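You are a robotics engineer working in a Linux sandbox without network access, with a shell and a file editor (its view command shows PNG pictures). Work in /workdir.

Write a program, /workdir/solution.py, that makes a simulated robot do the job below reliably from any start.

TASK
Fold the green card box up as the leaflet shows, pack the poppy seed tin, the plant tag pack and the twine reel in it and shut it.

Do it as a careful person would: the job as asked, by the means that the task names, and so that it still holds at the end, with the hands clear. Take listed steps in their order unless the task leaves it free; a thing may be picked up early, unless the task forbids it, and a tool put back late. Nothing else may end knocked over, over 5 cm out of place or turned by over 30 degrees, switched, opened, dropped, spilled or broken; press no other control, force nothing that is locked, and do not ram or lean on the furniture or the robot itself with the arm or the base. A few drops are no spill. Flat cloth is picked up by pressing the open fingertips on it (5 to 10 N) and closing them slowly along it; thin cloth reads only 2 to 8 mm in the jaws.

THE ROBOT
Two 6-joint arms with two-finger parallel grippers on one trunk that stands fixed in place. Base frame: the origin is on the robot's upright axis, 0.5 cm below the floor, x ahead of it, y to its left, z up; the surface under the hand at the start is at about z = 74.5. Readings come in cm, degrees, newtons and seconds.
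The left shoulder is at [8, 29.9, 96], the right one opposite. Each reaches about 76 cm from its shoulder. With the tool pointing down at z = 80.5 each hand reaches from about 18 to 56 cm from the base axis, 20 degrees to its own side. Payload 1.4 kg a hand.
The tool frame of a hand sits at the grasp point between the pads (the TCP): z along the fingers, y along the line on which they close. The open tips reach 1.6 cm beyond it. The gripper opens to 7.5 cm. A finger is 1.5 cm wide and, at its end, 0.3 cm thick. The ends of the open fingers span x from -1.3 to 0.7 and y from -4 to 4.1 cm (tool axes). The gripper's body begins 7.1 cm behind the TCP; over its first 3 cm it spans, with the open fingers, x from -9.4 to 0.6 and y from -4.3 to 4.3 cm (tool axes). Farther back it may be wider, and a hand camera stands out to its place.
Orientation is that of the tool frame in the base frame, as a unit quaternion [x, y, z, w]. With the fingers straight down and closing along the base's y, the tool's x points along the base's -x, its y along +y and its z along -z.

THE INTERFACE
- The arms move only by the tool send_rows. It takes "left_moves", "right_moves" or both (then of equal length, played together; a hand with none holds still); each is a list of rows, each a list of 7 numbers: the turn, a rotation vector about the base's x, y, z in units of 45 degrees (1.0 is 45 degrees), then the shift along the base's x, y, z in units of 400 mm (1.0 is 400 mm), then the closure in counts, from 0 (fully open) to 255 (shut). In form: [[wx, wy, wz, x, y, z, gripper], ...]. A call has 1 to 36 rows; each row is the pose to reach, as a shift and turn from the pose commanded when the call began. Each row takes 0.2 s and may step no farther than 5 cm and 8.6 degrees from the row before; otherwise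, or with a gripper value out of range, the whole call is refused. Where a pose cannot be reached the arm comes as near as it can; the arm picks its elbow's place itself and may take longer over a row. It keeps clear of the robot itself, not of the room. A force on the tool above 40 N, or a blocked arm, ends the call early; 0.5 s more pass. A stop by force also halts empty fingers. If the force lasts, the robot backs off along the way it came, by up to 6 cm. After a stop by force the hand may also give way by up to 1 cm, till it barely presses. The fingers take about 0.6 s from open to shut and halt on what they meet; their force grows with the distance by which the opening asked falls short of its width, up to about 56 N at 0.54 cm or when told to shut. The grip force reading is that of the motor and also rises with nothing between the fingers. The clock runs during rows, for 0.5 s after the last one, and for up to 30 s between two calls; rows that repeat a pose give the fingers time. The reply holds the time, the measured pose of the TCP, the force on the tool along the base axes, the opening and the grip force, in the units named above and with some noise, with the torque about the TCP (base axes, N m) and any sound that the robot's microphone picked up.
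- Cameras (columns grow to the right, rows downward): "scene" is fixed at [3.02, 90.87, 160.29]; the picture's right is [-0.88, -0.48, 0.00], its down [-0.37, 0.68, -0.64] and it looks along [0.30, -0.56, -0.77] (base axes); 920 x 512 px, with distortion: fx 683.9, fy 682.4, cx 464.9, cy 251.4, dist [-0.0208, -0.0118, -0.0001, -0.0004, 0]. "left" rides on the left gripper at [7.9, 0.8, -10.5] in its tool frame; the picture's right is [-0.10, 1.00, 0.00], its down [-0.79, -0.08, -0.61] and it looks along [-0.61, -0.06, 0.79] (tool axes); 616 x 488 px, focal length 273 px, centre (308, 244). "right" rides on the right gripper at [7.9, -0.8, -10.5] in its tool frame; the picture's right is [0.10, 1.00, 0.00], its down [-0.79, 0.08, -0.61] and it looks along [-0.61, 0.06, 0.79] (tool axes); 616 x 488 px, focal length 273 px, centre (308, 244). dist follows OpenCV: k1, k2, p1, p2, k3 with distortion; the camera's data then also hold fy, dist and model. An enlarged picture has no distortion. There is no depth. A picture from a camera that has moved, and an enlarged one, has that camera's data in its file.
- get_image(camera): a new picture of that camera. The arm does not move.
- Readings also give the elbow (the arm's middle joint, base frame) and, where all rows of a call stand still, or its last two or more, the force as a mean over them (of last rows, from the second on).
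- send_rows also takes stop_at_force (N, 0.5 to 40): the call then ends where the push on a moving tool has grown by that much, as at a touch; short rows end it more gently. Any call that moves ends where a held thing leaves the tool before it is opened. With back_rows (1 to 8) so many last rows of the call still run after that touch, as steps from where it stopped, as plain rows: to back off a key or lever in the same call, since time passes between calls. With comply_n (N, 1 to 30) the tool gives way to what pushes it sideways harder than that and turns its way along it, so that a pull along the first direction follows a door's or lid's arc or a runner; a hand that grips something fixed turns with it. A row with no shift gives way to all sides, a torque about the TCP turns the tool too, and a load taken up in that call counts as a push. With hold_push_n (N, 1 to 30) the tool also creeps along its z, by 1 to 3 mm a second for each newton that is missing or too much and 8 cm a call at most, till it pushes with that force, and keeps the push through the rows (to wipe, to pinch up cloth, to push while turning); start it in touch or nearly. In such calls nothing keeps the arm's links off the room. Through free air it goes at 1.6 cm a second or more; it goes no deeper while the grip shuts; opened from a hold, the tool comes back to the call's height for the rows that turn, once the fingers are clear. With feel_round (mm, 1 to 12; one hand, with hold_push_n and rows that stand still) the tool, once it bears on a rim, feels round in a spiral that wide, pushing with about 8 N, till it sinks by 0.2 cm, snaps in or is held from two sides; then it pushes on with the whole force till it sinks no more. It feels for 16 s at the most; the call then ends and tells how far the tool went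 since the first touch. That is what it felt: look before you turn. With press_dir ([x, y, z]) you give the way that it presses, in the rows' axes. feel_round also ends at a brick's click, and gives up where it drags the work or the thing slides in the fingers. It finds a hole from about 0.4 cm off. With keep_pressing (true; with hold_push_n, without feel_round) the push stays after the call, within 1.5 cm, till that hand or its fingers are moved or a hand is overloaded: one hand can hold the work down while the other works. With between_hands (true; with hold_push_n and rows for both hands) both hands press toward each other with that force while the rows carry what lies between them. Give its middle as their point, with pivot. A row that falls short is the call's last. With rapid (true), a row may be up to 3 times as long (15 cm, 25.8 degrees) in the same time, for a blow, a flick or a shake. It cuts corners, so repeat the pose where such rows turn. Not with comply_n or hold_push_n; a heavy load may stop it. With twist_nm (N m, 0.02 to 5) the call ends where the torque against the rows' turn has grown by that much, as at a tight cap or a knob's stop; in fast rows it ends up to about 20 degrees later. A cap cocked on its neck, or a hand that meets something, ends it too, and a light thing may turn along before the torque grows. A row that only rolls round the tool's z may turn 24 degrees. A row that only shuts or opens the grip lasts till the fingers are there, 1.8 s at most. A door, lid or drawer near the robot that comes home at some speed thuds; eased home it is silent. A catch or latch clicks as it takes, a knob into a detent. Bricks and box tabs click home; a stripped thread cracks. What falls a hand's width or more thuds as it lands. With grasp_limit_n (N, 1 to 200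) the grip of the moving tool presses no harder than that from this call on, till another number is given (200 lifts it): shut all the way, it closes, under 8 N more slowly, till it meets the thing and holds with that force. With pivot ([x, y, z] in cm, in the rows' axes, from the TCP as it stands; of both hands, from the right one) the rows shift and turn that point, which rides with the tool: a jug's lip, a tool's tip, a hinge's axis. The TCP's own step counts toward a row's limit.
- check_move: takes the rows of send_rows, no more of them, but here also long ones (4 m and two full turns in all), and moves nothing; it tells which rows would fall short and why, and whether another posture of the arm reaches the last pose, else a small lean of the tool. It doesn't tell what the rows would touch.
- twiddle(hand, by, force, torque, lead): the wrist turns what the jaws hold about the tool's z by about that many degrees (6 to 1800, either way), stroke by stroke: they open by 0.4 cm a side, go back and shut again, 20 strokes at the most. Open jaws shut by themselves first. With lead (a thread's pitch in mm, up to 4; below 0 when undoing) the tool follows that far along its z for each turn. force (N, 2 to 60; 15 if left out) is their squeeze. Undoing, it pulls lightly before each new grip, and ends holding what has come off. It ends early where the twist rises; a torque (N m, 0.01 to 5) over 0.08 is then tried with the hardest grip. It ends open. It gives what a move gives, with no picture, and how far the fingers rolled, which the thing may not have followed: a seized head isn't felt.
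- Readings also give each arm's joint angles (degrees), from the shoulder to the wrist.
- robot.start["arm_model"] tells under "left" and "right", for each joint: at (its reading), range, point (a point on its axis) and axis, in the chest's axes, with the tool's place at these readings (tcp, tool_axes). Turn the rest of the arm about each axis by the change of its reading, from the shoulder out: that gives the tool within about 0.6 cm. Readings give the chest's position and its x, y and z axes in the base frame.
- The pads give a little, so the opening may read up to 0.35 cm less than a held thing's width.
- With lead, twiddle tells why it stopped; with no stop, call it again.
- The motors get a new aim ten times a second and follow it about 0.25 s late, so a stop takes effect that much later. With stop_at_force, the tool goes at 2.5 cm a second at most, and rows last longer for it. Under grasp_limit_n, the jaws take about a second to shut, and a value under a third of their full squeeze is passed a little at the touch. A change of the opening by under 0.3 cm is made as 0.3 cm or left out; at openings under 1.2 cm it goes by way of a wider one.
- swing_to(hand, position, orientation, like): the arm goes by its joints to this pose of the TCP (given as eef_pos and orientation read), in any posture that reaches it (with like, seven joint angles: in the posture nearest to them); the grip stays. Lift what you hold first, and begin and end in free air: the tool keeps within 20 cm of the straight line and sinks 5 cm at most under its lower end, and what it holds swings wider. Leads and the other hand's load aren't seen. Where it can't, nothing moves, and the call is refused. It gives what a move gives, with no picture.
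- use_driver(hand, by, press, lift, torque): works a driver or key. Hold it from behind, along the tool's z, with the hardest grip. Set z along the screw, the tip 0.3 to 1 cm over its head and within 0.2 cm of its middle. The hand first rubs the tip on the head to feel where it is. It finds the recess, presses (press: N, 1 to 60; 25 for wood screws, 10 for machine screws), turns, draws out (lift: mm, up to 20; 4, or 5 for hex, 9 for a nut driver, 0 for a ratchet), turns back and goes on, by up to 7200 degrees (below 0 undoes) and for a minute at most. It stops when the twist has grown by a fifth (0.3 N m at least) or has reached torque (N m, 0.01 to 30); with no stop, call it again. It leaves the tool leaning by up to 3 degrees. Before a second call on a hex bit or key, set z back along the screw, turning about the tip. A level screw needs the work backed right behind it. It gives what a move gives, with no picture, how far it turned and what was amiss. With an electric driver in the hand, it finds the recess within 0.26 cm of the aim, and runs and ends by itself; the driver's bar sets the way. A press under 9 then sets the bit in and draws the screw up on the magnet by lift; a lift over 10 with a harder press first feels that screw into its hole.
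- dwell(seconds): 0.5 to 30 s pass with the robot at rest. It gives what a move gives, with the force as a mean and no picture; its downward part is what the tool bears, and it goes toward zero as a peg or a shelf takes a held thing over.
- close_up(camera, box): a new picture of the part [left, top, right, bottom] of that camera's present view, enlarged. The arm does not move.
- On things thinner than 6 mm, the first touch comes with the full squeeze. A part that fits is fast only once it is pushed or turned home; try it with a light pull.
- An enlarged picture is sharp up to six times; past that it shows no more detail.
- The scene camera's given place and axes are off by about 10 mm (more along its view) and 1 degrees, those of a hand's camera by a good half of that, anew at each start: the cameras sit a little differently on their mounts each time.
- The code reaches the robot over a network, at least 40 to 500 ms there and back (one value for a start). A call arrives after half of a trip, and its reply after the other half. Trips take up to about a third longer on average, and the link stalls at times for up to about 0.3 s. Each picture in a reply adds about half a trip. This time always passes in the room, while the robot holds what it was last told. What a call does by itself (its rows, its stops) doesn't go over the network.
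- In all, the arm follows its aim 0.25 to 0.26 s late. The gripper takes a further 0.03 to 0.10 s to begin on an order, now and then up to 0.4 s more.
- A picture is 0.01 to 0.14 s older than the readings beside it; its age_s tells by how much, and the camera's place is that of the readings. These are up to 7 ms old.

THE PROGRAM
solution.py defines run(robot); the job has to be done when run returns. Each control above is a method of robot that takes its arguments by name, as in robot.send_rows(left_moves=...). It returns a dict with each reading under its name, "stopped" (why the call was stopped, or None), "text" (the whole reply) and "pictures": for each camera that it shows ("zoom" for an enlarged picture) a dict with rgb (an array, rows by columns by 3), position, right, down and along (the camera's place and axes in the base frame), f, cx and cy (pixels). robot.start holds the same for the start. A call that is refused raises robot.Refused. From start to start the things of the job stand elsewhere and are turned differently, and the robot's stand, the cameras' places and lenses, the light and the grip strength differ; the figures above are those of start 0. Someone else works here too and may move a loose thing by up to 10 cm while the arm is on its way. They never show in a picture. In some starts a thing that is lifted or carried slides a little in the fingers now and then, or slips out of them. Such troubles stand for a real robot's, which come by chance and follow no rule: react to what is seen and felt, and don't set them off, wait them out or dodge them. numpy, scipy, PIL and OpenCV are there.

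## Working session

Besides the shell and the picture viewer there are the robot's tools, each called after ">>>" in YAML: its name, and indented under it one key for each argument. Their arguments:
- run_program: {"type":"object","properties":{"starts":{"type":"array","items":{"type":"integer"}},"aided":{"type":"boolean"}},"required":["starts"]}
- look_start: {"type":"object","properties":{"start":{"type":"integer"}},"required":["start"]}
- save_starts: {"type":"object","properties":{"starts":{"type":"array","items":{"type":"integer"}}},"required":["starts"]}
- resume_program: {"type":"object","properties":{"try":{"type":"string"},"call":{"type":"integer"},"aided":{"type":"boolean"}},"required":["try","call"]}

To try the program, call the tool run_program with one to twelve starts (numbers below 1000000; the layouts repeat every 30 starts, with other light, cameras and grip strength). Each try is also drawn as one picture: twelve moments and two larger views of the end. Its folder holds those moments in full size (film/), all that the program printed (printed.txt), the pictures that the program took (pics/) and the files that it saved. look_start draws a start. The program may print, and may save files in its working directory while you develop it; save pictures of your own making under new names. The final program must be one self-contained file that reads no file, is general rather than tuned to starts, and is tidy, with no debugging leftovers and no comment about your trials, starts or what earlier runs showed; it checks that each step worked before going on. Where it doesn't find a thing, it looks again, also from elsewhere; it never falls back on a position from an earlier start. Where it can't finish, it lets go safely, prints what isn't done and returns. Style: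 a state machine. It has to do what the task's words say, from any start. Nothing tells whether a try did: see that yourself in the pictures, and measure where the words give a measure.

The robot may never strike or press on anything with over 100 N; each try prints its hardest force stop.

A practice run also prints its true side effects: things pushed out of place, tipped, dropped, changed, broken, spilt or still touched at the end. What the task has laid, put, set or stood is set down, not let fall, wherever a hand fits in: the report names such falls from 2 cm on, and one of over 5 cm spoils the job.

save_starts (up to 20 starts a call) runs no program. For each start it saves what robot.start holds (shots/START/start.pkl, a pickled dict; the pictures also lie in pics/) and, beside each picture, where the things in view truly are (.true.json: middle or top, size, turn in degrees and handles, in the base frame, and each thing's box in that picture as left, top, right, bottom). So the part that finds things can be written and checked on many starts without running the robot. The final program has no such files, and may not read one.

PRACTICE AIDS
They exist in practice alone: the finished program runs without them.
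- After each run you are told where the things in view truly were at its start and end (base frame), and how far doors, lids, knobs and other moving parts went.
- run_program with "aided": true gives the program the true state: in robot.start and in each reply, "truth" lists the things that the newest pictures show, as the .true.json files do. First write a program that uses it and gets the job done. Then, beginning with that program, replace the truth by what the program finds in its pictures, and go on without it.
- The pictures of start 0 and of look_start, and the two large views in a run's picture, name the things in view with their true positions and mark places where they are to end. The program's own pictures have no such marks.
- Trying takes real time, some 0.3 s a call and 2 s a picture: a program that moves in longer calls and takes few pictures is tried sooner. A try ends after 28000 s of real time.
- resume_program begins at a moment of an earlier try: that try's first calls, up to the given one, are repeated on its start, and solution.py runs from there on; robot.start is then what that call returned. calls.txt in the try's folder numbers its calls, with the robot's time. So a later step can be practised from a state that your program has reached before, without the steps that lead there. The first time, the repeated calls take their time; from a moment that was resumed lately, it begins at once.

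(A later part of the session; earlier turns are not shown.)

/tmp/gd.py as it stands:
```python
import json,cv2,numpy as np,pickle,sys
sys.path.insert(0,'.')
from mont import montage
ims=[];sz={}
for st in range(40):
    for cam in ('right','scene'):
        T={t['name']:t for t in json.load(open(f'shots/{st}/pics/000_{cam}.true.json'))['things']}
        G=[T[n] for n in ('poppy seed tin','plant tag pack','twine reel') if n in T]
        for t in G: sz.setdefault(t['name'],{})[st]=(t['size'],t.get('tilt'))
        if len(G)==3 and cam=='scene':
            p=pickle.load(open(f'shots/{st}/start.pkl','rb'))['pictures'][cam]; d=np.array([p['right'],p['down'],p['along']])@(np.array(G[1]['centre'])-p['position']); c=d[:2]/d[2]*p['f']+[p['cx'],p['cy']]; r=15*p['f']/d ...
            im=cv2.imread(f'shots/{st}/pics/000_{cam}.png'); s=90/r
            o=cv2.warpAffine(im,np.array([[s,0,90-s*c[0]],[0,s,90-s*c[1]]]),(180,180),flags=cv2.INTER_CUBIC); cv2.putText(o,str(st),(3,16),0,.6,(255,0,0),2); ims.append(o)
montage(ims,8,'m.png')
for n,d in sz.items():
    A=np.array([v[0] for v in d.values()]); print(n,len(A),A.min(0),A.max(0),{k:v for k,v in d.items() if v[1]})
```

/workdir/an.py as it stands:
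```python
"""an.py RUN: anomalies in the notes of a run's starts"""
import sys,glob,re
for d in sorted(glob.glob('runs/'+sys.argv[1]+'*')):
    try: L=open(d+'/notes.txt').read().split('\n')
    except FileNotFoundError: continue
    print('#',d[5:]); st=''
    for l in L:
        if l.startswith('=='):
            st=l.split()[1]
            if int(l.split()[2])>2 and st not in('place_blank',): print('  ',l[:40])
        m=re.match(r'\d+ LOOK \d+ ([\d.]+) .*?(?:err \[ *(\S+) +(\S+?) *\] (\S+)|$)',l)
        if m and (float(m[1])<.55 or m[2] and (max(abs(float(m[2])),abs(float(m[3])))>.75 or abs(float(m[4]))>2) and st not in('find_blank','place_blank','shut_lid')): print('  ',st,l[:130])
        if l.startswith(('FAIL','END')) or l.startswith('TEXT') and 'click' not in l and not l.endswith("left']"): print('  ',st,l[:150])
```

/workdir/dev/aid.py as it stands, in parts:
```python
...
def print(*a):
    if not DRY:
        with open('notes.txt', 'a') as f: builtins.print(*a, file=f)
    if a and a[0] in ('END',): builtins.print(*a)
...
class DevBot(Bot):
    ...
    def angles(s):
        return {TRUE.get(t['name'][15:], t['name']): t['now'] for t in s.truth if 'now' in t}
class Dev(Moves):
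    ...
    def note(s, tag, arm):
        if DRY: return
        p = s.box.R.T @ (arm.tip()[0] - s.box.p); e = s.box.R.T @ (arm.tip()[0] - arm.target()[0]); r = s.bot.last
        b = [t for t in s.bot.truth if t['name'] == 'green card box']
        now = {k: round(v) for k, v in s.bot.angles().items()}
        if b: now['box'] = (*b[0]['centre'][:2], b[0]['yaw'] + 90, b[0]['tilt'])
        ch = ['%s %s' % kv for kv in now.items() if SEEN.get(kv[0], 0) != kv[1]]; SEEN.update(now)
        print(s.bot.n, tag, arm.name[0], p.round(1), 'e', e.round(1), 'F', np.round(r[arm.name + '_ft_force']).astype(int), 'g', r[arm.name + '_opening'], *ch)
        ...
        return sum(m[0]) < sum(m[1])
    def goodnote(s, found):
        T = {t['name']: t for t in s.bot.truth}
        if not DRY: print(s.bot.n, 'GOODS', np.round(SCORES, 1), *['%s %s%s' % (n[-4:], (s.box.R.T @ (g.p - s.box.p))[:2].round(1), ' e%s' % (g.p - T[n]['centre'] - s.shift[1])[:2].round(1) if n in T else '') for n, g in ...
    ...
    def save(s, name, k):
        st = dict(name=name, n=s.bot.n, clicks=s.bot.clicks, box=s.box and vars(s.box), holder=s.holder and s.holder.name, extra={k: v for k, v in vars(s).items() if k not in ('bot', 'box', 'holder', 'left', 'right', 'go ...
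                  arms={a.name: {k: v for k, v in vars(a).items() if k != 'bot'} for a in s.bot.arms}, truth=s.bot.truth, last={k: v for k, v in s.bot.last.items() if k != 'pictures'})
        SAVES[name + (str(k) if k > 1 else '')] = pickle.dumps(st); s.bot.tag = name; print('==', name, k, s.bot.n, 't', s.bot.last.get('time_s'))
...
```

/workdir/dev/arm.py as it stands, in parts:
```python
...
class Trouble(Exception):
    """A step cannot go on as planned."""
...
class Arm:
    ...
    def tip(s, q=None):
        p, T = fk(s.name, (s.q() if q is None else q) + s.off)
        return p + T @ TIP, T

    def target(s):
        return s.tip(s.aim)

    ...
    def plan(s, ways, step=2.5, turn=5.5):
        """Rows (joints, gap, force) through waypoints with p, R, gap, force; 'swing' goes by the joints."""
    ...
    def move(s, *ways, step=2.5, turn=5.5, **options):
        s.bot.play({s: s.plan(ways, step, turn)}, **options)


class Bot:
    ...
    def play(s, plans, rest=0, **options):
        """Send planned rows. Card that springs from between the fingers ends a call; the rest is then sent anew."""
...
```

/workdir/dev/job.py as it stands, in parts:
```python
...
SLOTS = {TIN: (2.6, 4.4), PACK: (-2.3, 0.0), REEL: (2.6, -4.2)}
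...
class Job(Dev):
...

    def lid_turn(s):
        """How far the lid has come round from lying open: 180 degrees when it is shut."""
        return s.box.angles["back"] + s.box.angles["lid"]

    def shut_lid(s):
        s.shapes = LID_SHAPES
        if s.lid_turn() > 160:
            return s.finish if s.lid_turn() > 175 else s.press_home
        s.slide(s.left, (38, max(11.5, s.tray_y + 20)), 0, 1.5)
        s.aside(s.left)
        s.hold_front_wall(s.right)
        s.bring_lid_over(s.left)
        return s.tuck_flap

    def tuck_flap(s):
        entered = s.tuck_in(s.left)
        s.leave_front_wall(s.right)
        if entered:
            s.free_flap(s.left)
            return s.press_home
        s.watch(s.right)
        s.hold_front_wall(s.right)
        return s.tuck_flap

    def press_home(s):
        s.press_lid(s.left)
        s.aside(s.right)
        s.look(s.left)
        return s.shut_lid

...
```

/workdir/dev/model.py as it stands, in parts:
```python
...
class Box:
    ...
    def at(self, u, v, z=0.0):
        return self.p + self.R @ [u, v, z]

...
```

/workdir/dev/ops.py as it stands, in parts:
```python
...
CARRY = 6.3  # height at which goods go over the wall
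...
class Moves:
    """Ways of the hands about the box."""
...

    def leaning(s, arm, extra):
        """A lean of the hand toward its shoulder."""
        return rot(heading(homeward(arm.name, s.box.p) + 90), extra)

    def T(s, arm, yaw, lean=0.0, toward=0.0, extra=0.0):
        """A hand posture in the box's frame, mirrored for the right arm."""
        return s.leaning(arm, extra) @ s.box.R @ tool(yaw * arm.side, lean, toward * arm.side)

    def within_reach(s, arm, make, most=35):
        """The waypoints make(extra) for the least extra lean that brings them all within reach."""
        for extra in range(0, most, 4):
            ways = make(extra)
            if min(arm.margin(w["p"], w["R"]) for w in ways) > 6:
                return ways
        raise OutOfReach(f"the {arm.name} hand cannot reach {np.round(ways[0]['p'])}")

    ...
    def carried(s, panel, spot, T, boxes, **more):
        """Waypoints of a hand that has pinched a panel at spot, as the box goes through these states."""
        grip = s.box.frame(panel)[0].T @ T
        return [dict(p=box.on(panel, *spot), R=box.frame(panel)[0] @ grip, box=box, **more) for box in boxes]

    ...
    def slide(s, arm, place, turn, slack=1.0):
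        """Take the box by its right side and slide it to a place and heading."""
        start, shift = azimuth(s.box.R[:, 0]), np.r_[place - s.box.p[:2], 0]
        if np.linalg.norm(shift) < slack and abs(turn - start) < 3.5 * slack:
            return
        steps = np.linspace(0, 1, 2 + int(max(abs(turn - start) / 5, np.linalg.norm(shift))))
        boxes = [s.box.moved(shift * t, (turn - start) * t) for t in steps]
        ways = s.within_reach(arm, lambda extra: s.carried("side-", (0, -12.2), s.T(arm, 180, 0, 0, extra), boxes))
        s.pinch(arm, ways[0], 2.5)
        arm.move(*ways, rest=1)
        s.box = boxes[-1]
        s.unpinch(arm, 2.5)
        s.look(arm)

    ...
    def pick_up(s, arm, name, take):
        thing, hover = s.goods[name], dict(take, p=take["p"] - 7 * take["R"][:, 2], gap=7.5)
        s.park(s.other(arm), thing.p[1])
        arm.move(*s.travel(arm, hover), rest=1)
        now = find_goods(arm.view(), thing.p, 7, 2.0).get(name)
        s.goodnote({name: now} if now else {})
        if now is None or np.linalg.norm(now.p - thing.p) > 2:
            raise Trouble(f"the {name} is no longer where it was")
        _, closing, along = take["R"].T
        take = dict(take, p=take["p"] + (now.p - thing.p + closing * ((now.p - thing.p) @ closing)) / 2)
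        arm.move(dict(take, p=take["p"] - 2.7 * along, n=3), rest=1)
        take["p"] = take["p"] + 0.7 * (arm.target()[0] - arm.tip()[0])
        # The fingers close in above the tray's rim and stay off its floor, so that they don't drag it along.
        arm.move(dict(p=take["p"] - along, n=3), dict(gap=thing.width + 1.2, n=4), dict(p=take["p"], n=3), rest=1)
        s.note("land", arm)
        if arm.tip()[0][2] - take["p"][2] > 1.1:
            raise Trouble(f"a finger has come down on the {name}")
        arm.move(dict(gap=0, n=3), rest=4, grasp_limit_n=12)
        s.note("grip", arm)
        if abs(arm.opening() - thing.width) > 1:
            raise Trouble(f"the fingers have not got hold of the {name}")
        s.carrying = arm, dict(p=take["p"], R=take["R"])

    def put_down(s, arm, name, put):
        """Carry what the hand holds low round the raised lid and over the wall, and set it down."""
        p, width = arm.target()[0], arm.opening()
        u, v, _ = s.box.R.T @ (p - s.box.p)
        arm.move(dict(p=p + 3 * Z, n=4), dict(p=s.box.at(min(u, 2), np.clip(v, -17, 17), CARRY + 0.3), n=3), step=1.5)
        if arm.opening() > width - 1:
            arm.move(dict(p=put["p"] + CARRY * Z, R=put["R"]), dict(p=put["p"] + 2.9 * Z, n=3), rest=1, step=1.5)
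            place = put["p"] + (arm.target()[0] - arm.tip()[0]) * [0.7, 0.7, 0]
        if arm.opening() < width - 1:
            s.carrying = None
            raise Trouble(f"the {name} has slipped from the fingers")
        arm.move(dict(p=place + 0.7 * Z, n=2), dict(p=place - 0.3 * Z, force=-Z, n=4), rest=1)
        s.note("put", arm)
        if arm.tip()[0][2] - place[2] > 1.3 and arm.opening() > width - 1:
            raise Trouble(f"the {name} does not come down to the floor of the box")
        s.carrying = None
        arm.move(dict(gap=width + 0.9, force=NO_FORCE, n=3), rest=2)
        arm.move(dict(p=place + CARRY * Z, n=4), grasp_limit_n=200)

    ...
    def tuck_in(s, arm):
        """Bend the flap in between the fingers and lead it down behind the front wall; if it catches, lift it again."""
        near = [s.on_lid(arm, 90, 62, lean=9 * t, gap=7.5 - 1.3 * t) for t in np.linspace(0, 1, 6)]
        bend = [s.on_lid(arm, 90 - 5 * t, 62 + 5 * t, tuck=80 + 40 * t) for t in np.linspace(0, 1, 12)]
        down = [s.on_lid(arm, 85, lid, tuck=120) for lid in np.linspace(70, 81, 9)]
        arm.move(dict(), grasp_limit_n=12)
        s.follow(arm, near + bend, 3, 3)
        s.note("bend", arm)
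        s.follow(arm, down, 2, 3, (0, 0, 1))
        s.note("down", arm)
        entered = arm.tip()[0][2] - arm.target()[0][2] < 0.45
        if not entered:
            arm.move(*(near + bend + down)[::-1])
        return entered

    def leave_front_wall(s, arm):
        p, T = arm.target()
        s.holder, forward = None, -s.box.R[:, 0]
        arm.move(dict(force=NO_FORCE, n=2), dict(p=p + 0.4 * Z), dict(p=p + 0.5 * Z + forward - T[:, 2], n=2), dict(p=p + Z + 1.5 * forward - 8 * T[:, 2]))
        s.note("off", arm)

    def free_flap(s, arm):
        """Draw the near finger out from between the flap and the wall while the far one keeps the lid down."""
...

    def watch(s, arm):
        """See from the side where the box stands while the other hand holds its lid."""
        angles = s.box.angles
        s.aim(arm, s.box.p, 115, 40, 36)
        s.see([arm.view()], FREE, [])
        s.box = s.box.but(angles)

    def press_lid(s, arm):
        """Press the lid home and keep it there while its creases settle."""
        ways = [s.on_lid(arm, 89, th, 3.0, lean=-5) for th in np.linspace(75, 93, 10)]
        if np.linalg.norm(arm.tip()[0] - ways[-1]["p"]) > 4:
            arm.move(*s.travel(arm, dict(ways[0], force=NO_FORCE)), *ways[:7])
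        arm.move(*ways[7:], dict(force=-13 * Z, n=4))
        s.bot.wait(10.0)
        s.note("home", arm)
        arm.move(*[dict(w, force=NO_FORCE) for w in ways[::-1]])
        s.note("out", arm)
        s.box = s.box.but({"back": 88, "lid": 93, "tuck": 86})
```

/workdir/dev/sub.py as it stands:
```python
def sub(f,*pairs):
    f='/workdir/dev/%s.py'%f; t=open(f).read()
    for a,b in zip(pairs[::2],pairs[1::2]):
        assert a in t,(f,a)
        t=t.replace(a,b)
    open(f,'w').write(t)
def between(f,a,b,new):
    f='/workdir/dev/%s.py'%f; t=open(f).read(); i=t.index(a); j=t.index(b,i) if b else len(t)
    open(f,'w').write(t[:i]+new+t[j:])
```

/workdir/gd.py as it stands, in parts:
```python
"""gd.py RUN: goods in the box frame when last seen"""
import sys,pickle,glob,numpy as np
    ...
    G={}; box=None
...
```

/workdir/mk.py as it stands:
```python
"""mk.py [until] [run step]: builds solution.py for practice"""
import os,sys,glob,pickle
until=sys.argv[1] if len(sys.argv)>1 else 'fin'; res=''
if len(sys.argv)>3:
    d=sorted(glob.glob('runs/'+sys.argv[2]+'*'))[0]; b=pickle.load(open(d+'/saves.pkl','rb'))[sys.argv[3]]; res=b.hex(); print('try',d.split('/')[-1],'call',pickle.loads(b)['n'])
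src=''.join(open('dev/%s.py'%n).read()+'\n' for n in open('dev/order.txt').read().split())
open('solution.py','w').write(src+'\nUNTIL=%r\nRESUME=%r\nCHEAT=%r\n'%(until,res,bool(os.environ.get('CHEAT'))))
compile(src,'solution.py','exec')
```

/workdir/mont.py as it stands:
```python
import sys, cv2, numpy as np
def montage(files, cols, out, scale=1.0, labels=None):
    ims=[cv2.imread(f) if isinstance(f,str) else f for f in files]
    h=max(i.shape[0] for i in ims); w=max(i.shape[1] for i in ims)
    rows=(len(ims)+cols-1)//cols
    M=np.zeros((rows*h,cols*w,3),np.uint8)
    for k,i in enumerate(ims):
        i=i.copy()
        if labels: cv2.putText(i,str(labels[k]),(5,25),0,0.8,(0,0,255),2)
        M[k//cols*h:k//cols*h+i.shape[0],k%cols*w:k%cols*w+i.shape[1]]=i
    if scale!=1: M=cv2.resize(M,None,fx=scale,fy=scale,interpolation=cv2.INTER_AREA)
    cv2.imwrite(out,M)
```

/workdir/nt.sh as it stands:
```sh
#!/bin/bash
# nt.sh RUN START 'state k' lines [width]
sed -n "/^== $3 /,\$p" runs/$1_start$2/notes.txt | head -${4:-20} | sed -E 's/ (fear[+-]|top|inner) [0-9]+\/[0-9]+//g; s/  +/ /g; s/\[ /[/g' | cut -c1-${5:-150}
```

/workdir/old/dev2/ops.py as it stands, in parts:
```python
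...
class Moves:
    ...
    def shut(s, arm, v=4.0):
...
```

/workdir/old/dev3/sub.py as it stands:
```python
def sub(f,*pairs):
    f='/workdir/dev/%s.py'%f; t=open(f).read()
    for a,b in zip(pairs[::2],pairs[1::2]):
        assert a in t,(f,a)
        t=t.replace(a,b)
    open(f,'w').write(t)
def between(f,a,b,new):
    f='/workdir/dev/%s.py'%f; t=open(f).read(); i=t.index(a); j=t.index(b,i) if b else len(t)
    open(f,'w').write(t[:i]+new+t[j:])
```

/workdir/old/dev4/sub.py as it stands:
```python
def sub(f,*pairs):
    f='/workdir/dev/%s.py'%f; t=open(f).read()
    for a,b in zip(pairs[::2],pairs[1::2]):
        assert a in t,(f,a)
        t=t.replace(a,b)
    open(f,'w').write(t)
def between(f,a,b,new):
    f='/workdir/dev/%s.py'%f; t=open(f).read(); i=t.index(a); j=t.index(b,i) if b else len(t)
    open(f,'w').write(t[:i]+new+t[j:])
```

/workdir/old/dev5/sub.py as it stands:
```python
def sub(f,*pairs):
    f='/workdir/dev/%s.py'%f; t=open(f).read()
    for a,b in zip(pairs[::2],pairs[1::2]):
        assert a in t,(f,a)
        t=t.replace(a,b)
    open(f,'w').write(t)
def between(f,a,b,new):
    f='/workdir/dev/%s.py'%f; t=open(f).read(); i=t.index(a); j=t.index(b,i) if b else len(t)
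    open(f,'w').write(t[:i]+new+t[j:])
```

View /workdir/m.png

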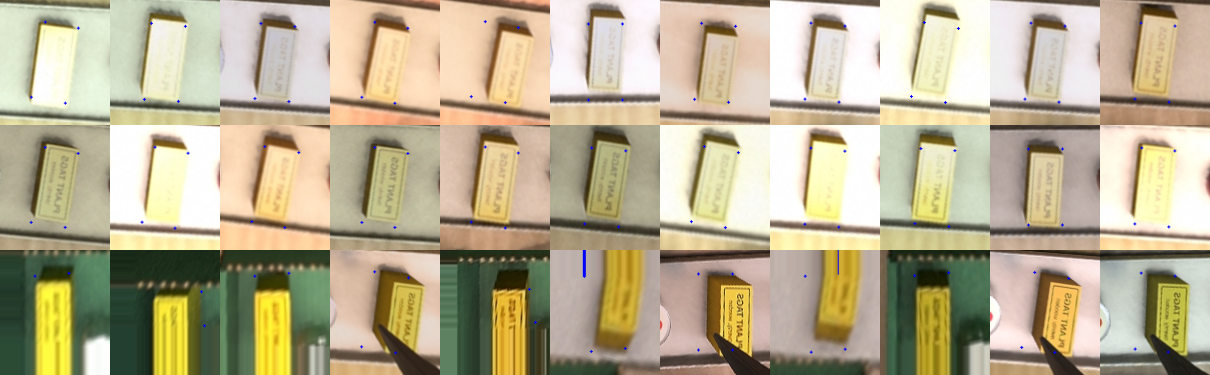

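```bash
cd /workdir; sed -i 's/thing.p, 7, 2.0).get(name)/thing.p, 7, 1.3).get(name)/' dev/ops.py; ./nt.sh 097 47 'shut_lid 1' 34 210; ./nt.sh 097 52 'shut_lid 1' 24 260
```

```text
== shut_lid 1 676 t 898.7
680 pinch l [-0. -9.7 2.4] e [-0. -0. -0.1] F [-1 0 2] g 0.22 side- 89 box (35.5, 15.1, -1.0, 0)
690 LOOK 26 0.81 [38.2 16.5] -1 err [0. 0.] -0.0 back 35/34 lid -2/-0
696 hold r [-6.4 -8.3 4.7] e [-0.1 -0.3 -0.4] F [-2 -7 18] g 0.0 front 90 top 92 inner 87 fear- 91 side- 90 box (38.6, 16.0, -1.0, 0)
698 hook l [18.4 0.1 6.8] e [-0.1 -0.4 -0.2] F [-6 1 -1] g 7.5 box (38.6, 16.0, -2.0, 0)
714 up 58 3.6 l [-4.5 0.6 9.3] e [0.4 0.1 0.3] F [2 -2 2] g 7.5 top 93 inner 86 fear- 90 back 91 bear- 90 lid 59 box (38.5, 16.2, -1.0, 0)
RATHER [[4968, 1865], [16471, 2886]]
== tuck_flap 1 716 t 947.5
730 bend l [-2.3 0.6 8.1] e [-0. 0.1 0.1] F [0 -1 0] g 3.48 lid 70 tuck 123
736 down l [-2.7 0.7 6.2] e [0.1 0.2 0.5] F [-5 0 7] g 3.5 wing- 90 wing+ 93 lid 78 tuck 126 box (38.6, 16.2, -1.0, 0)
740 off r [-8. -13.9 10.6] e [1. 0.5 -0.1] F [4 7 -5] g 0.0 front 89 lid 75 tuck 82 box (34.7, 9.9, 0.0, 18)
743 LOOK 27 0.14 [40.7 16.7] -8 err [9. 6.9] -10.2 back 90/63 lid 68/52
747 hold r [-7.9 -9.8 2.5] e [-1.6 -1.3 -2.6] F [-1 1 12] g 0.0 back 53 bear- 87 bear+ 88 wing- 93 lid 57 tuck 79 box (31.0, 11.9, 21.0, 0)
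FAIL tuck_flap 747 Trouble('the fingers have slipped off the front wall')
== recover 1 747 t 979.9
764 LOOK 28 0.77 [30.7 12.2] 21 err [0.1 -0.2] -0.2 back 49/50 lid 44/43
== shut_lid 2 764 t 997.1
768 pinch l [1.3 -10.2 3.6] e [1.3 -0.4 1.1] F [0 1 10] g 0.22 back 13 bear- 86 bear+ 87 wing- 86 lid 46 box (31.0, 11.3, 22.0, 0)
778 LOOK 29 0.81 [36. 16.3] 0 err [0. -0.] -0.0 back 16/16 lid 42/44
CHECK 783 right hand would fall short: row 6, 7 (row 6: the arm would meet the robot's body; short by 1.7 cm and 3.0 degrees; no clear postu
TEXT 785 ["right hand out of reach, approached as far as the arm can: row 6 (row 6: the arm would meet the robot's body; short by 0.3 cm and 1.0 degrees)"]
785 hold r [-6.6 -8.3 4.8] e [-0.4 -0.2 -0.3] F [-2 -2 18] g 0.0 back 16 lid 44 box (36.3, 15.9, -1.0, 0)
787 hook l [15.1 0.5 8.4] e [-0.5 -0. -0.3] F [-1 1 2] g 7.5 front 90
795 stuck l [0. 0.6 12.7] e [2.9 0.1 1.3] F [7 2 4] g 7.5 back 52 bear- 87 wing- 85 lid 66 box (36.2, 16.0, 0.0, 4)
FAIL shut_lid 795 Trouble('the card does not give way')
== recover 2 795 t 1044.6
812 LOOK 30 0.73 [36. 16.5] 0 err [0.2 0. ] -0.3 back 22/23 lid 49/47
== shut_lid 3 812 t 1062.8
816 pinch l [-0.2 -9.9 2.4] e [-0.2 -0.2 -0.1] F [0 0 1] g 0.22 front 89 side+ 90 back 23 bear+ 88 lid 47 box (36.2, 16.0, 0.0, 0)
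826 LOOK 31 0.80 [38.3 16.4] -1 err [0.1 0.1] -0.1 back 23/22 lid 44/46
832 hold r [-6.7 -8.6 4.7] e [-0.2 -0.3 -0.4] F [1 -1 14] g 0.0 back 22 lid 46 box (38.6, 15.8, -2.0, 0)
834 hook l [13.4 0.1 9.8] e [-0.2 -0.4 -0.2] F [-2 0 0] g 7.5
846 stuck l [-0.1 0.7 12.2] e [3.4 0.2 1.4] F [8 2 6] g 7.5 back 53 wing- 84 lid 66 box (38.2, 16.0, 0.0, 4)
FAIL shut_lid 846 Trouble('the card does not give way')
== shut_lid 1 669 t 867.9
673 pinch l [-0.1 -9.7 2.5] e [-0.1 -0. -0.1] F [-1 0 2] g 0.22 box (35.5, 10.4, 1.0, 0)
683 LOOK 26 0.78 [38. 11.5] -1 err [0. -0.] -0.0 back 33/32 lid -1/-0
689 hold r [-6.7 -8. 5. ] e [-0.5 0.1 -0.1] F [-2 0 16] g 0.0 box (38.9, 12.1, 1.0, 0)
691 hook l [19.3 -0. 6.7] e [0.4 -0.4 0.4] F [-6 2 0] g 7.49
707 up 56 3.9 l [-4.1 0.7 9.3] e [0.8 0.2 0.4] F [4 -3 1] g 7.49 back 91 wing- 92 lid 57 tuck 77 box (38.7, 12.2, 1.0, 0)
RATHER [[5693, 1671], [16089, 2539]]
== tuck_flap 1 709 t 915.1
723 bend l [-2.4 0.5 8. ] e [-0.2 0. -0. ] F [1 -2 0] g 3.53 back 84 lid 71 tuck 121
731 down l [-2.4 0.5 6.2] e [0.4 0. 0.5] F [-3 0 8] g 3.55 back 86 wing+ 93 lid 77 tuck 129
735 off r [-8. -14.3 11.3] e [0.8 0.3 0.6] F [1 2 -1] g 0.0 back 88 lid 64 tuck 79
738 LOOK 27 0.78 [37.8 12.1] 0 err [-0. 0.4] -0.2 
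CHECK 739 right hand would fall short: row 10, 11, 12, 13, 14, 15, 16, 17 (row 10: the arm would meet the other arm; short by 0.6 cm and 7.0
FAIL tuck_flap 744 Trouble('the way is not free: right hand would fall short: row 9, 10, 11, 12, 13, 14, 15, 16, 17 (row 9: the arm would meet the other arm; short by 0.7 cm and 7.0 degrees; another posture of the arm r
== recover 1 744 t 940.5
761 LOOK 28 0.78 [37.5 11.7] 0 err [0. -0.1] -0.0 back 49/88 lid 43/43
== shut_lid 2 761 t 956.6
767 hold r [-6.7 -8.1 5. ] e [-0.5 -0.1 -0.1] F [-2 -3 16] g 0.0 back 50 bear- 90 bear+ 90 wing- 91 lid 43 tuck 78 box (38.2, 12.4, 1.0, 0)
769 hook l [6.8 0.4 12.3] e [-0.4 -0.1 -0.1] F [0 0 0] g 7.49
777 up 60 3.5 l [-4.7 0.6 9.2] e [0.1 0.1 0.2] F [3 -1 0] g 7.49 back 66 lid 69
RATHER [[5494, 1910], [17783, 3468]]
== tuck_flap 2 779 t 975.7
793 bend l [-2.2 0.5 8.1] e [0. -0. -0.] F [0 -2 0] g 3.67 back 84 lid 70 tuck 120
799 down l [-2.5 0.5 6.2] e [0.3 -0. 0.5] F [-3 -1 6] g 3.7 back 86 lid 78 tuck 125
```

```bash
cd /workdir; for d in runs/09[3-7]*; do grep -A3 "== tuck_flap" $d/notes.txt | grep -E "^[0-9]+ down" | sed "s/^/${d:5:3}_${d:14} /" | tr -s ' ' | sed 's/\[ /[/g' | cut -c1-140; done; ./nt.sh 097 52 'shut_lid 5' 16 160
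```

```text
093_0 714 down l [-2.7 0.4 5.3] e [0.1 -0.1 -0.4] F [1 0 2] g 3.82
093_0 796 down l [-2.8 0.4 5.3] e [-0. -0.1 -0.4] F [0 1 2] g 3.56
093_0 853 down l [-2.9 0.4 5.2] e [-0. -0.1 -0.6] F [0 0 2] g 3.8 top 92
093_0 930 down l [-2.7 0.5 5.2] e [0.1 -0. -0.5] F [1 0 2] g 3.8
093_0 1012 down l [-2.8 0.5 5.3] e [0. 0. -0.4] F [0 0 3] g 3.82
093_12 728 down l [-2.7 0.4 5.4] e [0.1 -0.1 -0.3] F [0 0 4] g 3.65
093_12 817 down l [-2.5 0.2 5.5] e [0.3 -0.3 -0.2] F [-1 1 2] g 3.8
093_12 899 down l [-2.5 0.2 5.4] e [0.3 -0.3 -0.3] F [0 -1 4] g 3.8
093_12 981 down l [-2.5 0.3 5.6] e [0.3 -0.2 -0.2] F [0 0 3] g 3.83
093_12 1070 down l [-2.5 0.3 5.4] e [0.3 -0.2 -0.3] F [0 0 3] g 3.77
093_18 876 down l [-2.8 0.5 5.3] e [0. -0. -0.5] F [1 0 2] g 3.6
093_27 743 down l [-2.8 0.6 5.3] e [0. 0.1 -0.4] F [0 0 2] g 3.67 box (37.3, 12.7, 1.0, 0)
093_27 820 down l [-2.8 0.6 5.3] e [0. 0.1 -0.4] F [0 0 1] g 3.8
093_27 897 down l [-2.7 0.7 5.4] e [0.1 0.2 -0.4] F [1 0 2] g 3.8
093_27 960 down l [-2.7 0.6 5.4] e [0.1 0.1 -0.4] F [1 0 2] g 3.8
093_27 1051 down l [-2.7 0.6 5.3] e [0.1 0.1 -0.4] F [1 0 1] g 3.8
093_37 729 down l [-2.9 0.4 5.3] e [-0.1 -0.1 -0.4] F [0 0 2] g 3.57 top 94
093_37 811 down l [-2.9 0.3 5.3] e [-0.1 -0.2 -0.5] F [1 0 2] g 3.57 box (37.6, 18.2, 0.0, 0)
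093_37 871 down l [-2.9 0.3 5.4] e [-0.1 -0.2 -0.3] F [0 0 2] g 3.6
093_37 946 down l [-2.9 0.3 5.4] e [-0. -0.2 -0.3] F [1 1 3] g 3.66 box (37.8, 17.9, 0.0, 0)
093_37 1017 down l [-3. 0.4 5.4] e [-0.2 -0.1 -0.4] F [0 1 2] g 3.57 front 90
093_58 761 down l [-2.7 0.4 5.4] e [0.1 -0.1 -0.4] F [0 0 2] g 3.78
093_58 843 down l [-2.8 0.4 5.3] e [-0. -0.1 -0.4] F [1 -1 2] g 3.58
093_58 925 down l [-2.7 0.3 5.4] e [0.2 -0.2 -0.4] F [0 0 2] g 3.81
093_58 1007 down l [-2.8 0.5 5.2] e [-0. -0. -0.5] F [1 0 1] g 3.58
093_58 1089 down l [-2.7 0.4 5.4] e [0.1 -0.1 -0.3] F [-1 0 2] g 3.78
095_18 791 down l [-2.7 0.4 5.6] e [0.1 -0.1 -0.1] F [-2 -1 4] g 3.53 wing- 90 wing+ 93 lid 81 tuck 128
095_35 869 down l [-2.7 0.6 6. ] e [0.1 0.1 0.2] F [-3 1 6] g 3.52 wing+ 93 lid 81 tuck 120 wing- 91
095_37 740 down l [-2.7 0.4 5.7] e [0.1 -0.1 0. ] F [-2 0 6] g 3.51 wing- 91 wing+ 93 lid 81 tuck 123 box (37.5, 18.0, 1.0, 0)
095_58 754 down l [-2.9 0.6 5.4] e [-0.1 0.1 -0.3] F [-1 -1 5] g 3.62 wing- 90 wing+ 93 lid 85 tuck 125
096_30 832 down l [-3. 0.6 5.5] e [-0.2 0.1 -0.3] F [-2 0 4] g 3.5 back 86 wing+ 92 lid 84 tuck 122
096_31 760 down l [-3. 0.6 5.5] e [-0.2 0.1 -0.2] F [-1 0 4] g 3.53 wing+ 93 lid 84 wing- 91 tuck 123
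096_33 841 down l [-2.7 0.5 5.4] e [0.1 0. -0.3] F [0 1 3] g 3.7 back 86 wing+ 93 lid 82 tuck 126 wing- 91
096_36 734 down l [-2.8 0.5 5.4] e [-0. -0. -0.3] F [-1 0 3] g 3.5 wing- 90 wing+ 93 lid 82 tuck 122 box (37.4, 12.1, 0.0, 0)
096_38 731 down l [-2.8 0.4 5.5] e [0. -0.1 -0.2] F [-2 0 4] g 3.62 back 86 wing+ 92 lid 82 wing- 91 tuck 119
096_39 782 down l [-2.4 0.6 6.1] e [0.4 0.1 0.4] F [-3 0 8] g 3.66 wing- 96 lid 78 tuck 128
096_40 769 down l [-2.8 0.6 5.6] e [0. 0.1 -0.1] F [-2 0 5] g 3.69 wing- 90 wing+ 93 lid 82 tuck 124 box (38.1, 11.4, -1.0, 0)
096_41 739 down l [-2.9 0.7 5.5] e [-0.1 0.2 -0.2] F [-1 0 5] g 3.65 wing- 91 wing+ 93 lid 83 tuck 124 box (38.2, 11.8, 0.0, 0)
096_42 715 down l [-2.9 0.5 5.4] e [-0. 0. -0.3] F [0 -1 4] g 3.52 wing- 89 lid 85 tuck 124
096_43 767 down l [-2.7 0.5 5.6] e [0.1 -0. -0.1] F [-1 1 3] g 3.65 wing- 91 wing+ 92 lid 82 tuck 120
097_32 731 down l [-2.7 0.4 5.8] e [0.1 -0.1 0.1] F [-2 0 5] g 3.55 wing- 90 wing+ 92 lid 80 tuck 127
097_34 774 down l [-2.8 0.3 5.5] e [0. -0.2 -0.2] F [0 1 4] g 3.51 wing- 91 wing+ 93 lid 82 tuck 124 box (36.7, 19.4, 1.0, 0)
097_44 718 down l [-2.6 0.5 6.1] e [0.2 0. 0.4] F [-3 0 7] g 3.66 wing+ 93 wing- 96 lid 79 tuck 125
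097_45 718 down l [-2.9 0.6 5.6] e [-0.1 0.1 -0.1] F [-2 0 3] g 3.63 back 86 wing- 91 wing+ 93 lid 83 tuck 121
097_46 749 down l [-2.6 0.5 5.7] e [0.2 -0. -0. ] F [-2 -1 4] g 3.52 back 86 wing- 91 wing+ 93 lid 82 tuck 129
097_47 736 down l [-2.7 0.7 6.2] e [0.1 0.2 0.5] F [-5 0 7] g 3.5 wing- 90 wing+ 93 lid 78 tuck 126 box (38.6, 16.2, -1.0, 0)
097_49 782 down l [-2.8 0.4 5.5] e [-0. -0.1 -0.3] F [-1 -1 4] g 3.5 back 86 wing+ 93 lid 83 tuck 123
097_50 713 down l [-2.7 0.5 5.6] e [0.1 -0. -0.2] F [1 0 4] g 3.67 back 84 wing- 90 wing+ 93 lid 82
097_52 731 down l [-2.4 0.5 6.2] e [0.4 0. 0.5] F [-3 0 8] g 3.55 back 86 wing+ 93 lid 77 tuck 129
097_52 799 down l [-2.5 0.5 6.2] e [0.3 -0. 0.5] F [-3 -1 6] g 3.7 back 86 lid 78 tuck 125
097_52 867 down l [-2.4 0.5 6.3] e [0.4 -0. 0.5] F [-3 0 7] g 3.53 back 86 wing+ 92 lid 78 tuck 128
097_52 935 down l [-2.4 0.4 6.3] e [0.4 -0.1 0.5] F [-2 -1 6] g 3.67 back 86 lid 77 tuck 128
097_52 1003 down l [-2.5 0.5 6.1] e [0.3 0. 0.4] F [-3 0 6] g 3.7 back 86 lid 78 tuck 127
097_53 809 down l [-2.8 0.7 5.8] e [-0. 0.2 0.1] F [-2 0 5] g 3.58 wing- 90 wing+ 93 lid 82 tuck 124
097_54 771 down l [-2.7 0.6 5.9] e [0.1 0.1 0.2] F [-2 0 6] g 3.63 back 86 wing- 90 wing+ 93 lid 80 tuck 124 box (38.9, 10.9, -2.0, 0)
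== shut_lid 5 965 t 1138.4
971 hold r [-6.8 -8.2 5. ] e [-0.5 -0.1 -0.1] F [0 -3 18] g 0.0 back 50 bear- 89 side+ 91 wing- 90 lid 44 tuck 78 box (37.7, 12.8, 2.0, 0)
973 hook l [6.4 0.4 12.4] e [-0.5 -0.1 0. ] F [0 1 1] g 7.49
981 up 60 3.5 l [-4.7 0.6 9.2] e [0.1 0.1 0.2] F [3 -3 1] g 7.49 back 66 lid 69
RATHER [[5226, 2002], [18171, 3463]]
== tuck_flap 5 983 t 1157.2
997 bend l [-2.4 0.5 8.1] e [-0.2 0. -0. ] F [1 -2 0] g 3.67 back 84 lid 71 tuck 120
1003 down l [-2.5 0.5 6.1] e [0.3 0. 0.4] F [-3 0 6] g 3.7 back 86 lid 78 tuck 127
1005 off r [-8.3 -14.3 11.1] e [0.7 0.2 0.4] F [2 2 0] g 0.0 lid 79 tuck 126 box (37.9, 12.8, 2.0, 0)
1007 level l [-4. 0.4 5.5] e [-0.1 -0.1 -0.7] F [-2 2 1] g 4.51 back 88 lid 92 tuck 88 box (37.8, 12.7, 2.0, 0)
1009 open 89 3.7 l [-5.7 0.3 5.2] e [-0.1 -0.2 -0.6] F [4 -2 0] g 7.49 back 89 lid 94 tuck 86 box (38.1, 12.8, 2.0, 0)
== press_home 1 1009 t 1178.4
1012 home l [-5.7 0.2 4.7] e [0.7 -0.3 -0.1] F [0 0 16] g 7.49 back 88 lid 96 tuck 84
1014 out l [-5.8 0.4 7.8] e [0.1 -0.1 0.1] F [0 -1 -3] g 7.49
1020 LOOK 35 0.84 [37.4 12.2] 1 err [0. -0.] 0.2 back 89/88 lid 92/96
== shut_lid 6 1020 t 1199.5grep: runs/094_start19/notes.txt: No such file or directory
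```

```bash
cd /workdir; python3 - <<'E'
from PIL import Image
import glob
a=[f for f in sorted(glob.glob('/workdir/runs/097_start47/pics/*.png')) if 735<int(f.split('/')[-1].split('_')[0])<750]
b=[f for f in sorted(glob.glob('/workdir/runs/097_start52/pics/*.png')) if 730<int(f.split('/')[-1].split('_')[0])<745]
print(a,b)
m=Image.new('RGB',(1232,488))
for i,f in enumerate((a[0],b[0])): m.paste(Image.open(f),(616*i,0))
m.save('/workdir/m.png')
E
```

```text
['/workdir/runs/097_start47/pics/743_left.png', '/workdir/runs/097_start47/pics/744_right.png'] ['/workdir/runs/097_start52/pics/737_left.png', '/workdir/runs/097_start52/pics/738_right.png']
```

View /workdir/m.png

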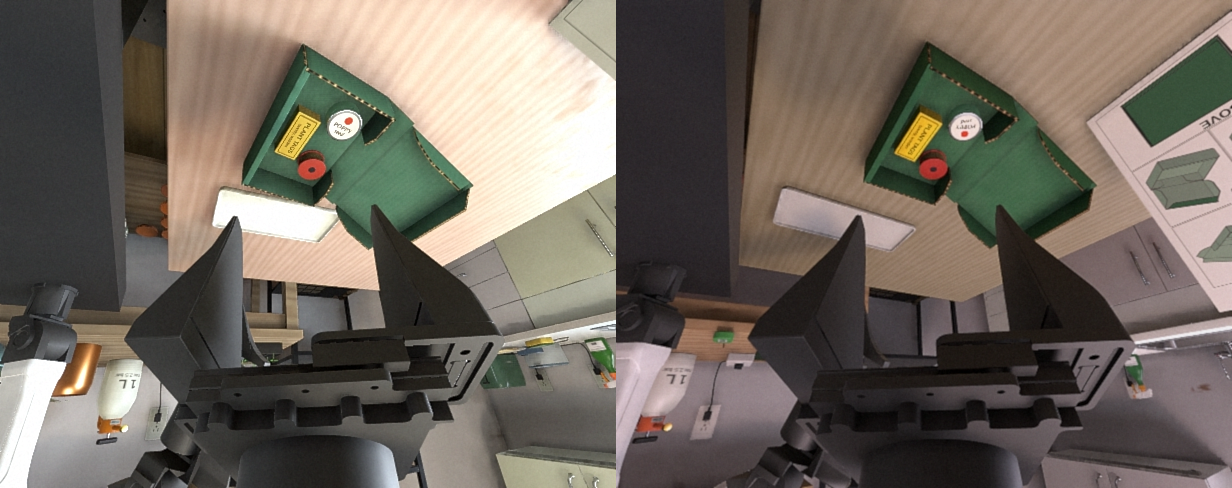

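```bash
cd /workdir; cat > /tmp/e.py <<'E'
from sub import *
sub('ops','''        entered = arm.tip()[0][2] - arm.target()[0][2] < 0.45
        if not entered:
            arm.move(*(near + bend + down)[::-1])
        return entered
''','''        if arm.tip()[0][2] - arm.target()[0][2] > 1.2:
            arm.move(*(near + bend + down)[::-1])
            raise Trouble("the flap does not go in behind the front wall")
''',
'''        ways = s.within_reach(arm, lambda extra: s.carried("side-", (0, -12.2), s.T(arm, 180, 0, 0, extra), boxes))
''','''        u, lean = (-2, 20) if s.lid_turn() > 60 else (0, 0)  # keep clear of an upright lid
        ways = s.within_reach(arm, lambda extra: s.carried("side-", (u, -12.2), s.T(arm, 180, lean, 180, extra), boxes))
''','''    def leaning(s, arm, extra):''','''    def lid_turn(s):
        """How far the lid has come round from lying open: 180 degrees when it is shut."""
        return s.box.angles["back"] + s.box.angles["lid"]

    def leaning(s, arm, extra):''')
between('ops','    def watch(s, arm):','    def press_lid','')
between('job','    def lid_turn(s):','    def shut_lid','')
between('job','        entered = s.tuck_in','    def press_home','''        s.tuck_in(s.left)
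        s.leave_front_wall(s.right)
        s.free_flap(s.left)
        return s.press_home

''')
E
cd dev; PYTHONPATH=. python3 /tmp/e.py; cd ..; python3 an.py 097 | cut -c1-150 | tail -12; ./nt.sh 097 34 'pack_tags 1' 22 170;  ./nt.sh 097 54 'pack_reel 1' 12 170; ./nt.sh 097 49 'right_back_ear 1' 8 170; python3 gd.py 097
```

```text
   == recover 4 948 t 1122.0
   == shut_lid 5 965 t 1138.4
   == tuck_flap 5 983 t 1157.2
   == shut_lid 6 1020 t 1199.5
   finish END {'place_blank': 4, 'shut_lid': 6, 'tuck_flap': 5, 'recover': 4} finish
# 097_start53
   == right_front_ear 3 368 t 435.1
   finish END {'place_blank': 4, 'right_front_ear': 3} finish
# 097_start54
   pack_reel FAIL pack_reel 659 Trouble('the twine reel is no longer where it was')
   == pack_reel 3 708 t 996.2
   finish END {'place_blank': 3, 'pack_reel': 3, 'recover': 1} finish
== pack_tags 1 588 t 799.5
593 GOODS [0. 2.] reel [16.1 -19.5] e[-0.5 -0.4]
594 GOODS [0. 2.] reel [16. -19.6] e[-0.6 -0.5]
599 GOODS [0.9 2.3] reel [16.3 -19.9] e[-0.3 -0.7] tin [1.9 4. ] e[-0.3 -0.2]
604 GOODS [0. 3.1] reel [15.9 -19.4] e[-0.8 -0.2] pack [7.9 -19.9] e[-0.6 -0.2]
GRIP left 5 1.8 yaw 95 1.6 yaw 90 [-2.3 -2.2 0.6]
609 GOODS [0.2 3.1] pack [8.1 -19.8] e[-0.3 -0.1]
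613 land l [7.9 -20.1 2.7] e [-0.4 -0.3 2. ] F [0 0 9] g 4.74
FAIL pack_tags 613 Trouble('a finger has come down on the plant tag pack')
== recover 1 613 t 826.7
630 LOOK 24 0.75 [34.7 18.5] 0 err [-0.3 -0.1] -0.2 
== pack_tags 2 630 t 845.4
635 GOODS [0. 1.8] reel [16.2 -19.6] e[-0.6 -0.5]
636 GOODS [0. 1.8] reel [16.2 -19.7] e[-0.6 -0.6]
641 GOODS [0.9 2.3] reel [16.5 -19.8] e[-0.2 -0.6] tin [1.8 4.1] e[-0.5 -0.1]
646 GOODS [0. 2.9] reel [16.1 -19.3] e[-0.7 -0.1] pack [4.9 -20.4] e[-0.8 0. ]
GRIP left 0 1.8 yaw 95 1.6 yaw 90 [-2.3 -2.1 0.6]
651 GOODS [0. 3.1] pack [5.4 -20.5] e[-0.3 -0.1]
655 land l [5.5 -20.6 1. ] e [-0. -0.4 0.5] F [0 -1 4] g 4.67
657 grip l [5.4 -20.6 1. ] e [-0.1 -0.4 0.5] F [-1 0 5] g 3.5
663 put l [-2.2 -2.2 0.5] e [-0.1 -0.2 0.2] F [0 0 6] g 3.5
673 LOOK 25 0.77 [34.6 18.5] 0 err [-0.3 -0.1] -0.1 
== pack_reel 1 649 t 921.9
654 GOODS [0. 2.2] reel [15.1 -20.3] e[0.4 0.1]
GRIP right 10 1.8 yaw -111 1.5 yaw 169 [2.8 -4.2 0.6]
659 GOODS [0. 1.3] reel [9.4 -18.1] e[0.2 0.1]
FAIL pack_reel 659 Trouble('the twine reel is no longer where it was')
== recover 1 659 t 935.2
676 LOOK 25 0.79 [34.9 10.3] 0 err [0. -0.1] 0.0 
== pack_reel 2 676 t 954.1
681 GOODS [0. 2.2] reel [7. -16.9] e[0.6 0.3]
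GRIP right 10 1.8 yaw -117 1.5 yaw 169 [2.8 -4.2 0.6]
686 GOODS [0. 1.2] reel [6.8 -17.3] e[0.4 -0.1]
690 land r [7. -17.1 0.5] e [-0. -0.1 0. ] F [-2 -1 1] g 5.39
== right_back_ear 1 445 t 603.3
467 ear r [4.6 -6.3 2.4] e [0.6 -0.2 0.1] F [6 3 0] g 0.0 top 90 bear+ 89 bear- 130 box (34.8, 19.1, -3.0, 0)
473 LOOK 16 0.79 [35. 19.2] -3 err [0.1 0.2] -0.0 bear- 76/76
== right_back_ear 2 473 t 640.3
495 ear r [4. -6.4 2.7] e [0.2 0.1 0.2] F [3 2 -1] g 0.0 bear- 146
501 LOOK 17 0.80 [35. 19.3] -3 err [0. 0.3] -0.0 bear- 87/86
== right_back_ear 3 501 t 676.4
== back_wall 1 501 t 676.4
097_start32 tin(3.5 4.5 1.0 t0 y-73)pres ack(-2.3 -0.1 1.0 t0 y-1)fini eel(3.2 -4.5 1.0 t0 y-88)fini
097_start34 tin(1.9 4.2 0.9 t0 y86)fini ack(-2.5 -2.2 0.9 t0 y0)fini eel(2.4 -4.1 1.0 t0 y-47)fini
097_start44 tin(2.0 3.8 0.9 t0 y-43)pres ack(-2.3 0.2 0.9 t0 y-1)fini eel(2.0 -4.6 1.0 t0 y-72)fini
097_start45 tin(2.0 3.9 0.9 t0 y-34)fini ack(-2.5 0.0 0.8 t0 y1)fini eel(2.7 -4.5 0.9 t0 y-86)fini
097_start46 tin(2.4 4.1 1.0 t0 y-85)fini ack(-2.5 -0.3 0.9 t0 y0)fini eel(2.9 -4.6 1.0 t0 y81)fini
097_start47 tin(2.9 5.9 1.0 t0 y88)shut ack(-1.0 0.9 0.9 t0 y1)shut eel(3.2 -3.5 1.1 t0 y-61)shut
097_start49 tin(2.3 4.3 1.0 t0 y-81)fini ack(-2.8 0.0 0.9 t0 y-1)fini eel(2.0 -4.2 1.0 t0 y50)fini
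097_start50 tin(2.1 4.0 0.9 t0 y-22)fini ack(-2.3 0.6 0.8 t0 y3)fini eel(3.1 -5.2 1.0 t0 y-87)pres
097_start51 tin(-13.3 -27.0 1.1 t0 y1)find ack(-4.7 -26.9 0.9 t0 y5)find eel(3.8 -26.7 1.0 t0 y1)find
097_start52 tin(2.5 3.9 1.0 t0 y-58)fini ack(-2.3 -0.8 0.9 t0 y0)fini eel(2.8 -4.5 1.1 t0 y-78)fini
097_start53 tin(2.4 4.1 0.9 t0 y-31)fini ack(-2.5 0.4 0.8 t0 y-1)fini eel(2.7 -4.5 1.0 t0 y-57)pres
097_start54 tin(2.4 3.9 0.9 t0 y-31)shut ack(-2.3 0.2 0.9 t0 y1)shut eel(2.9 -4.5 0.9 t0 y-72)shut
```

```bash
cd /workdir; cat > /tmp/e.py <<'E'
from sub import *
sub('aid','''    def goodnote(s, found):''','''    def put_down(s, arm, name, put):
        if SLIP and SEEN.setdefault('slip' + name, 0) == 0:
            SEEN['slip' + name] = 1; t = SLIP[list(SLOTS).index(name)]; p = arm.target()[0]; u, v, _ = s.box.R.T @ (p - s.box.p)
            rows = arm.plan([dict(p=p + 3 * Z, n=4), dict(p=s.box.at(min(u, 2), np.clip(v, -17, 17), CARRY + 0.3), n=3), dict(p=put["p"] + CARRY * Z, R=put["R"])], 1.5)
            k = next((i for i, r in enumerate(rows) if i > 4 and (s.box.R.T @ (arm.tip(r[0])[0] - s.box.p))[1] > t), len(rows) - 1)
            s.bot.play({arm: rows[:k + 1]}); arm.move(dict(gap=7.5), rest=4); s.note('SLIP', arm); arm.move(dict(gap=0), dict(p=put["p"] + CARRY * Z, R=put["R"]), rest=3); s.carrying = None
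            raise Trouble('slipped')
        Moves.put_down(s, arm, name, put)
    def goodnote(s, found):''')
E
cd dev; PYTHONPATH=. python3 /tmp/e.py; cd ..; sed -i "s/CHEAT=%r\\\\n'%(until,res,bool(os.environ.get('CHEAT')))/CHEAT=%r\\\\nSLIP=%s\\\\n'%(until,res,bool(os.environ.get('CHEAT')),os.environ.get('SLIP'))/" mk.py; tail -2 mk.py; SLIP=-17.5,-11,-9 python3 mk.py shut_lid 097_start32 pack_tin
```

```text
open('solution.py','w').write(src+'\nUNTIL=%r\nRESUME=%r\nCHEAT=%r\nSLIP=%s\n'%(until,res,bool(os.environ.get('CHEAT')),os.environ.get('SLIP')))
compile(src,'solution.py','exec')
try 097_start32 call 549
```

>>> resume_program:
  try: "097_start32"
  call: 549
  aided: true

```text
start 32: the program ran to its end; ended at 1618 s after 731 calls; force stops 0; side effects: none; picture: runs/099_start32/film.png
truly, at the start (base frame, cm): green card box middle [40.4, 12.1, 75.1], turned -95.0 degrees; poppy seed tin middle [23.1, -12.8, 76.2], turned -96.0 degrees; green card box inside top [40.6, 12.1, 75.2], turned -95.0 degrees; plant tag pack middle [31.8, -13.7, 76.3], turned -92.0 degrees; twine reel middle [40.4, -14.6, 76.3], turned -96.0 degrees; green card box front wall middle [31.4, 12.9, 75.1], turned to -0.0 degrees (shut 90.0, open 0.0); green card box wall top middle [28.7, 13.2, 75.1], turned to -0.0 degrees (shut 90.0, open 0.0); goods tray middle [31.8, -13.7, 75.5], turned -96.0 degrees; green card box inner wall middle [26.1, 13.4, 75.1], turned to 0.0 degrees (shut 90.0, open 0.0); green card box left front ear middle [32.3, 24.9, 75.1], turned to -0.0 degrees (shut 90.0, open 0.0); green card box right front ear middle [30.1, 1.0, 75.1], turned to -0.0 degrees (shut 90.0, open 0.0); green card box left side middle [41.5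, 24.1, 75.1], turned to 0.0 degrees (shut 90.0, open 0.0); green card box right side middle [39.3, 0.1, 75.1], turned to 0.0 degrees (shut 90.0, open 0.0); green card box back wall middle [49.4, 11.3, 75.1], turned to -0.0 degrees (shut 90.0, open 0.0); green card box left back ear middle [50.4, 23.2, 75.1], turned to 0.0 degrees (shut 90.0, open 0.0); green card box right back ear middle [48.2, -0.6, 75.1], turned to 0.0 degrees (shut 90.0, open 0.0)
truly, at the end (base frame, cm): green card box middle [35.3, 9.7, 75.1], turned -90.0 degrees; poppy seed tin middle [38.4, 14.0, 76.2], turned -144.0 degrees; green card box inside top [35.5, 9.7, 75.2], turned -90.0 degrees; plant tag pack middle [33.5, 9.0, 76.2], turned 89.0 degrees; twine reel middle [37.8, 4.8, 76.2], turned -176.0 degrees; green card box left side middle [35.4, 19.2, 77.5], turned to 91.6 degrees (shut 90.0, open 0.0); green card box left back ear middle [41.7, 16.6, 77.4], turned to 89.2 degrees (shut 90.0, open 0.0); green card box wall top middle [29.0, 9.7, 79.8], turned to 89.2 degrees (shut 90.0, open 0.0); green card box left lid wing middle [50.5, 18.7, 82.6], turned to 93.4 degrees (shut 90.0, open 0.0); goods tray middle [30.8, -12.5, 75.5], turned -97.0 degrees; green card box front wall middle [28.6, 9.7, 77.5], turned to 89.4 degrees (shut 90.0, open 0.0); moisture meter middle [8.3, -64.3, 92.0], turned 84.0 degrees; seed box leaflet middle [57.2, 47.1, 88.2], turned -100.0 degrees; green card box back wall middle [44.0, 9.6, 76.4], turned to 32.8 degrees (shut 90.0, open 0.0); green card box lid middle [51.1, 9.6, 80.9], turned to -0.4 degrees (shut 90.0, open 0.0); green card box lid flap middle [55.7, 9.5, 86.0], turned to 77.7 degrees (shut 90.0, open 0.0)
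truly, parts that move: green card box front wall turns from 90 (shut) to 0 (open) degrees: -0 at the start, -0 to 90.7 on the way, 89.4 at the end; green card box wall top turns from 90 (shut) to 0 (open) degrees: -0 at the start, -0 to 98.4 on the way, 89.2 at the end; green card box inner wall turns from 90 (shut) to 0 (open) degrees: 0 at the start, 0 to 109.7 on the way, 89.9 at the end; green card box left front ear turns from 90 (shut) to 0 (open) degrees: -0 at the start, -15.6 to 127.7 on the way, 89.6 at the end; green card box right front ear turns from 90 (shut) to 0 (open) degrees: -0 at the start, -9.7 to 114.8 on the way, 89.6 at the end; green card box left side turns from 90 (shut) to 0 (open) degrees: 0 at the start, 0 to 141.8 on the way, 91.6 at the end; green card box right side turns from 90 (shut) to 0 (open) degrees: 0 at the start, 0 to 139.1 on the way, 90.4 at the end; green card box back wall turns from 90 (shut) to 0 (open) degrees: -0 at the start, -0.7 to 76.2 on the way, 32.8 at the end
END {'pack_tin': 3, 'recover': 9, 'pack_tags': 3, 'pack_reel': 8} pack_reel
```

```bash
cd /workdir; d=$(ls -d runs/098*); grep -vE "LOOK|CHECK|== recover" $d/notes.txt | tr -s ' ' | cut -c1-150 | head -70; python3 gd.py 098
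```

```text
ls: cannot access 'runs/098*': No such file or directory
grep: /notes.txt: No such file or directory
```

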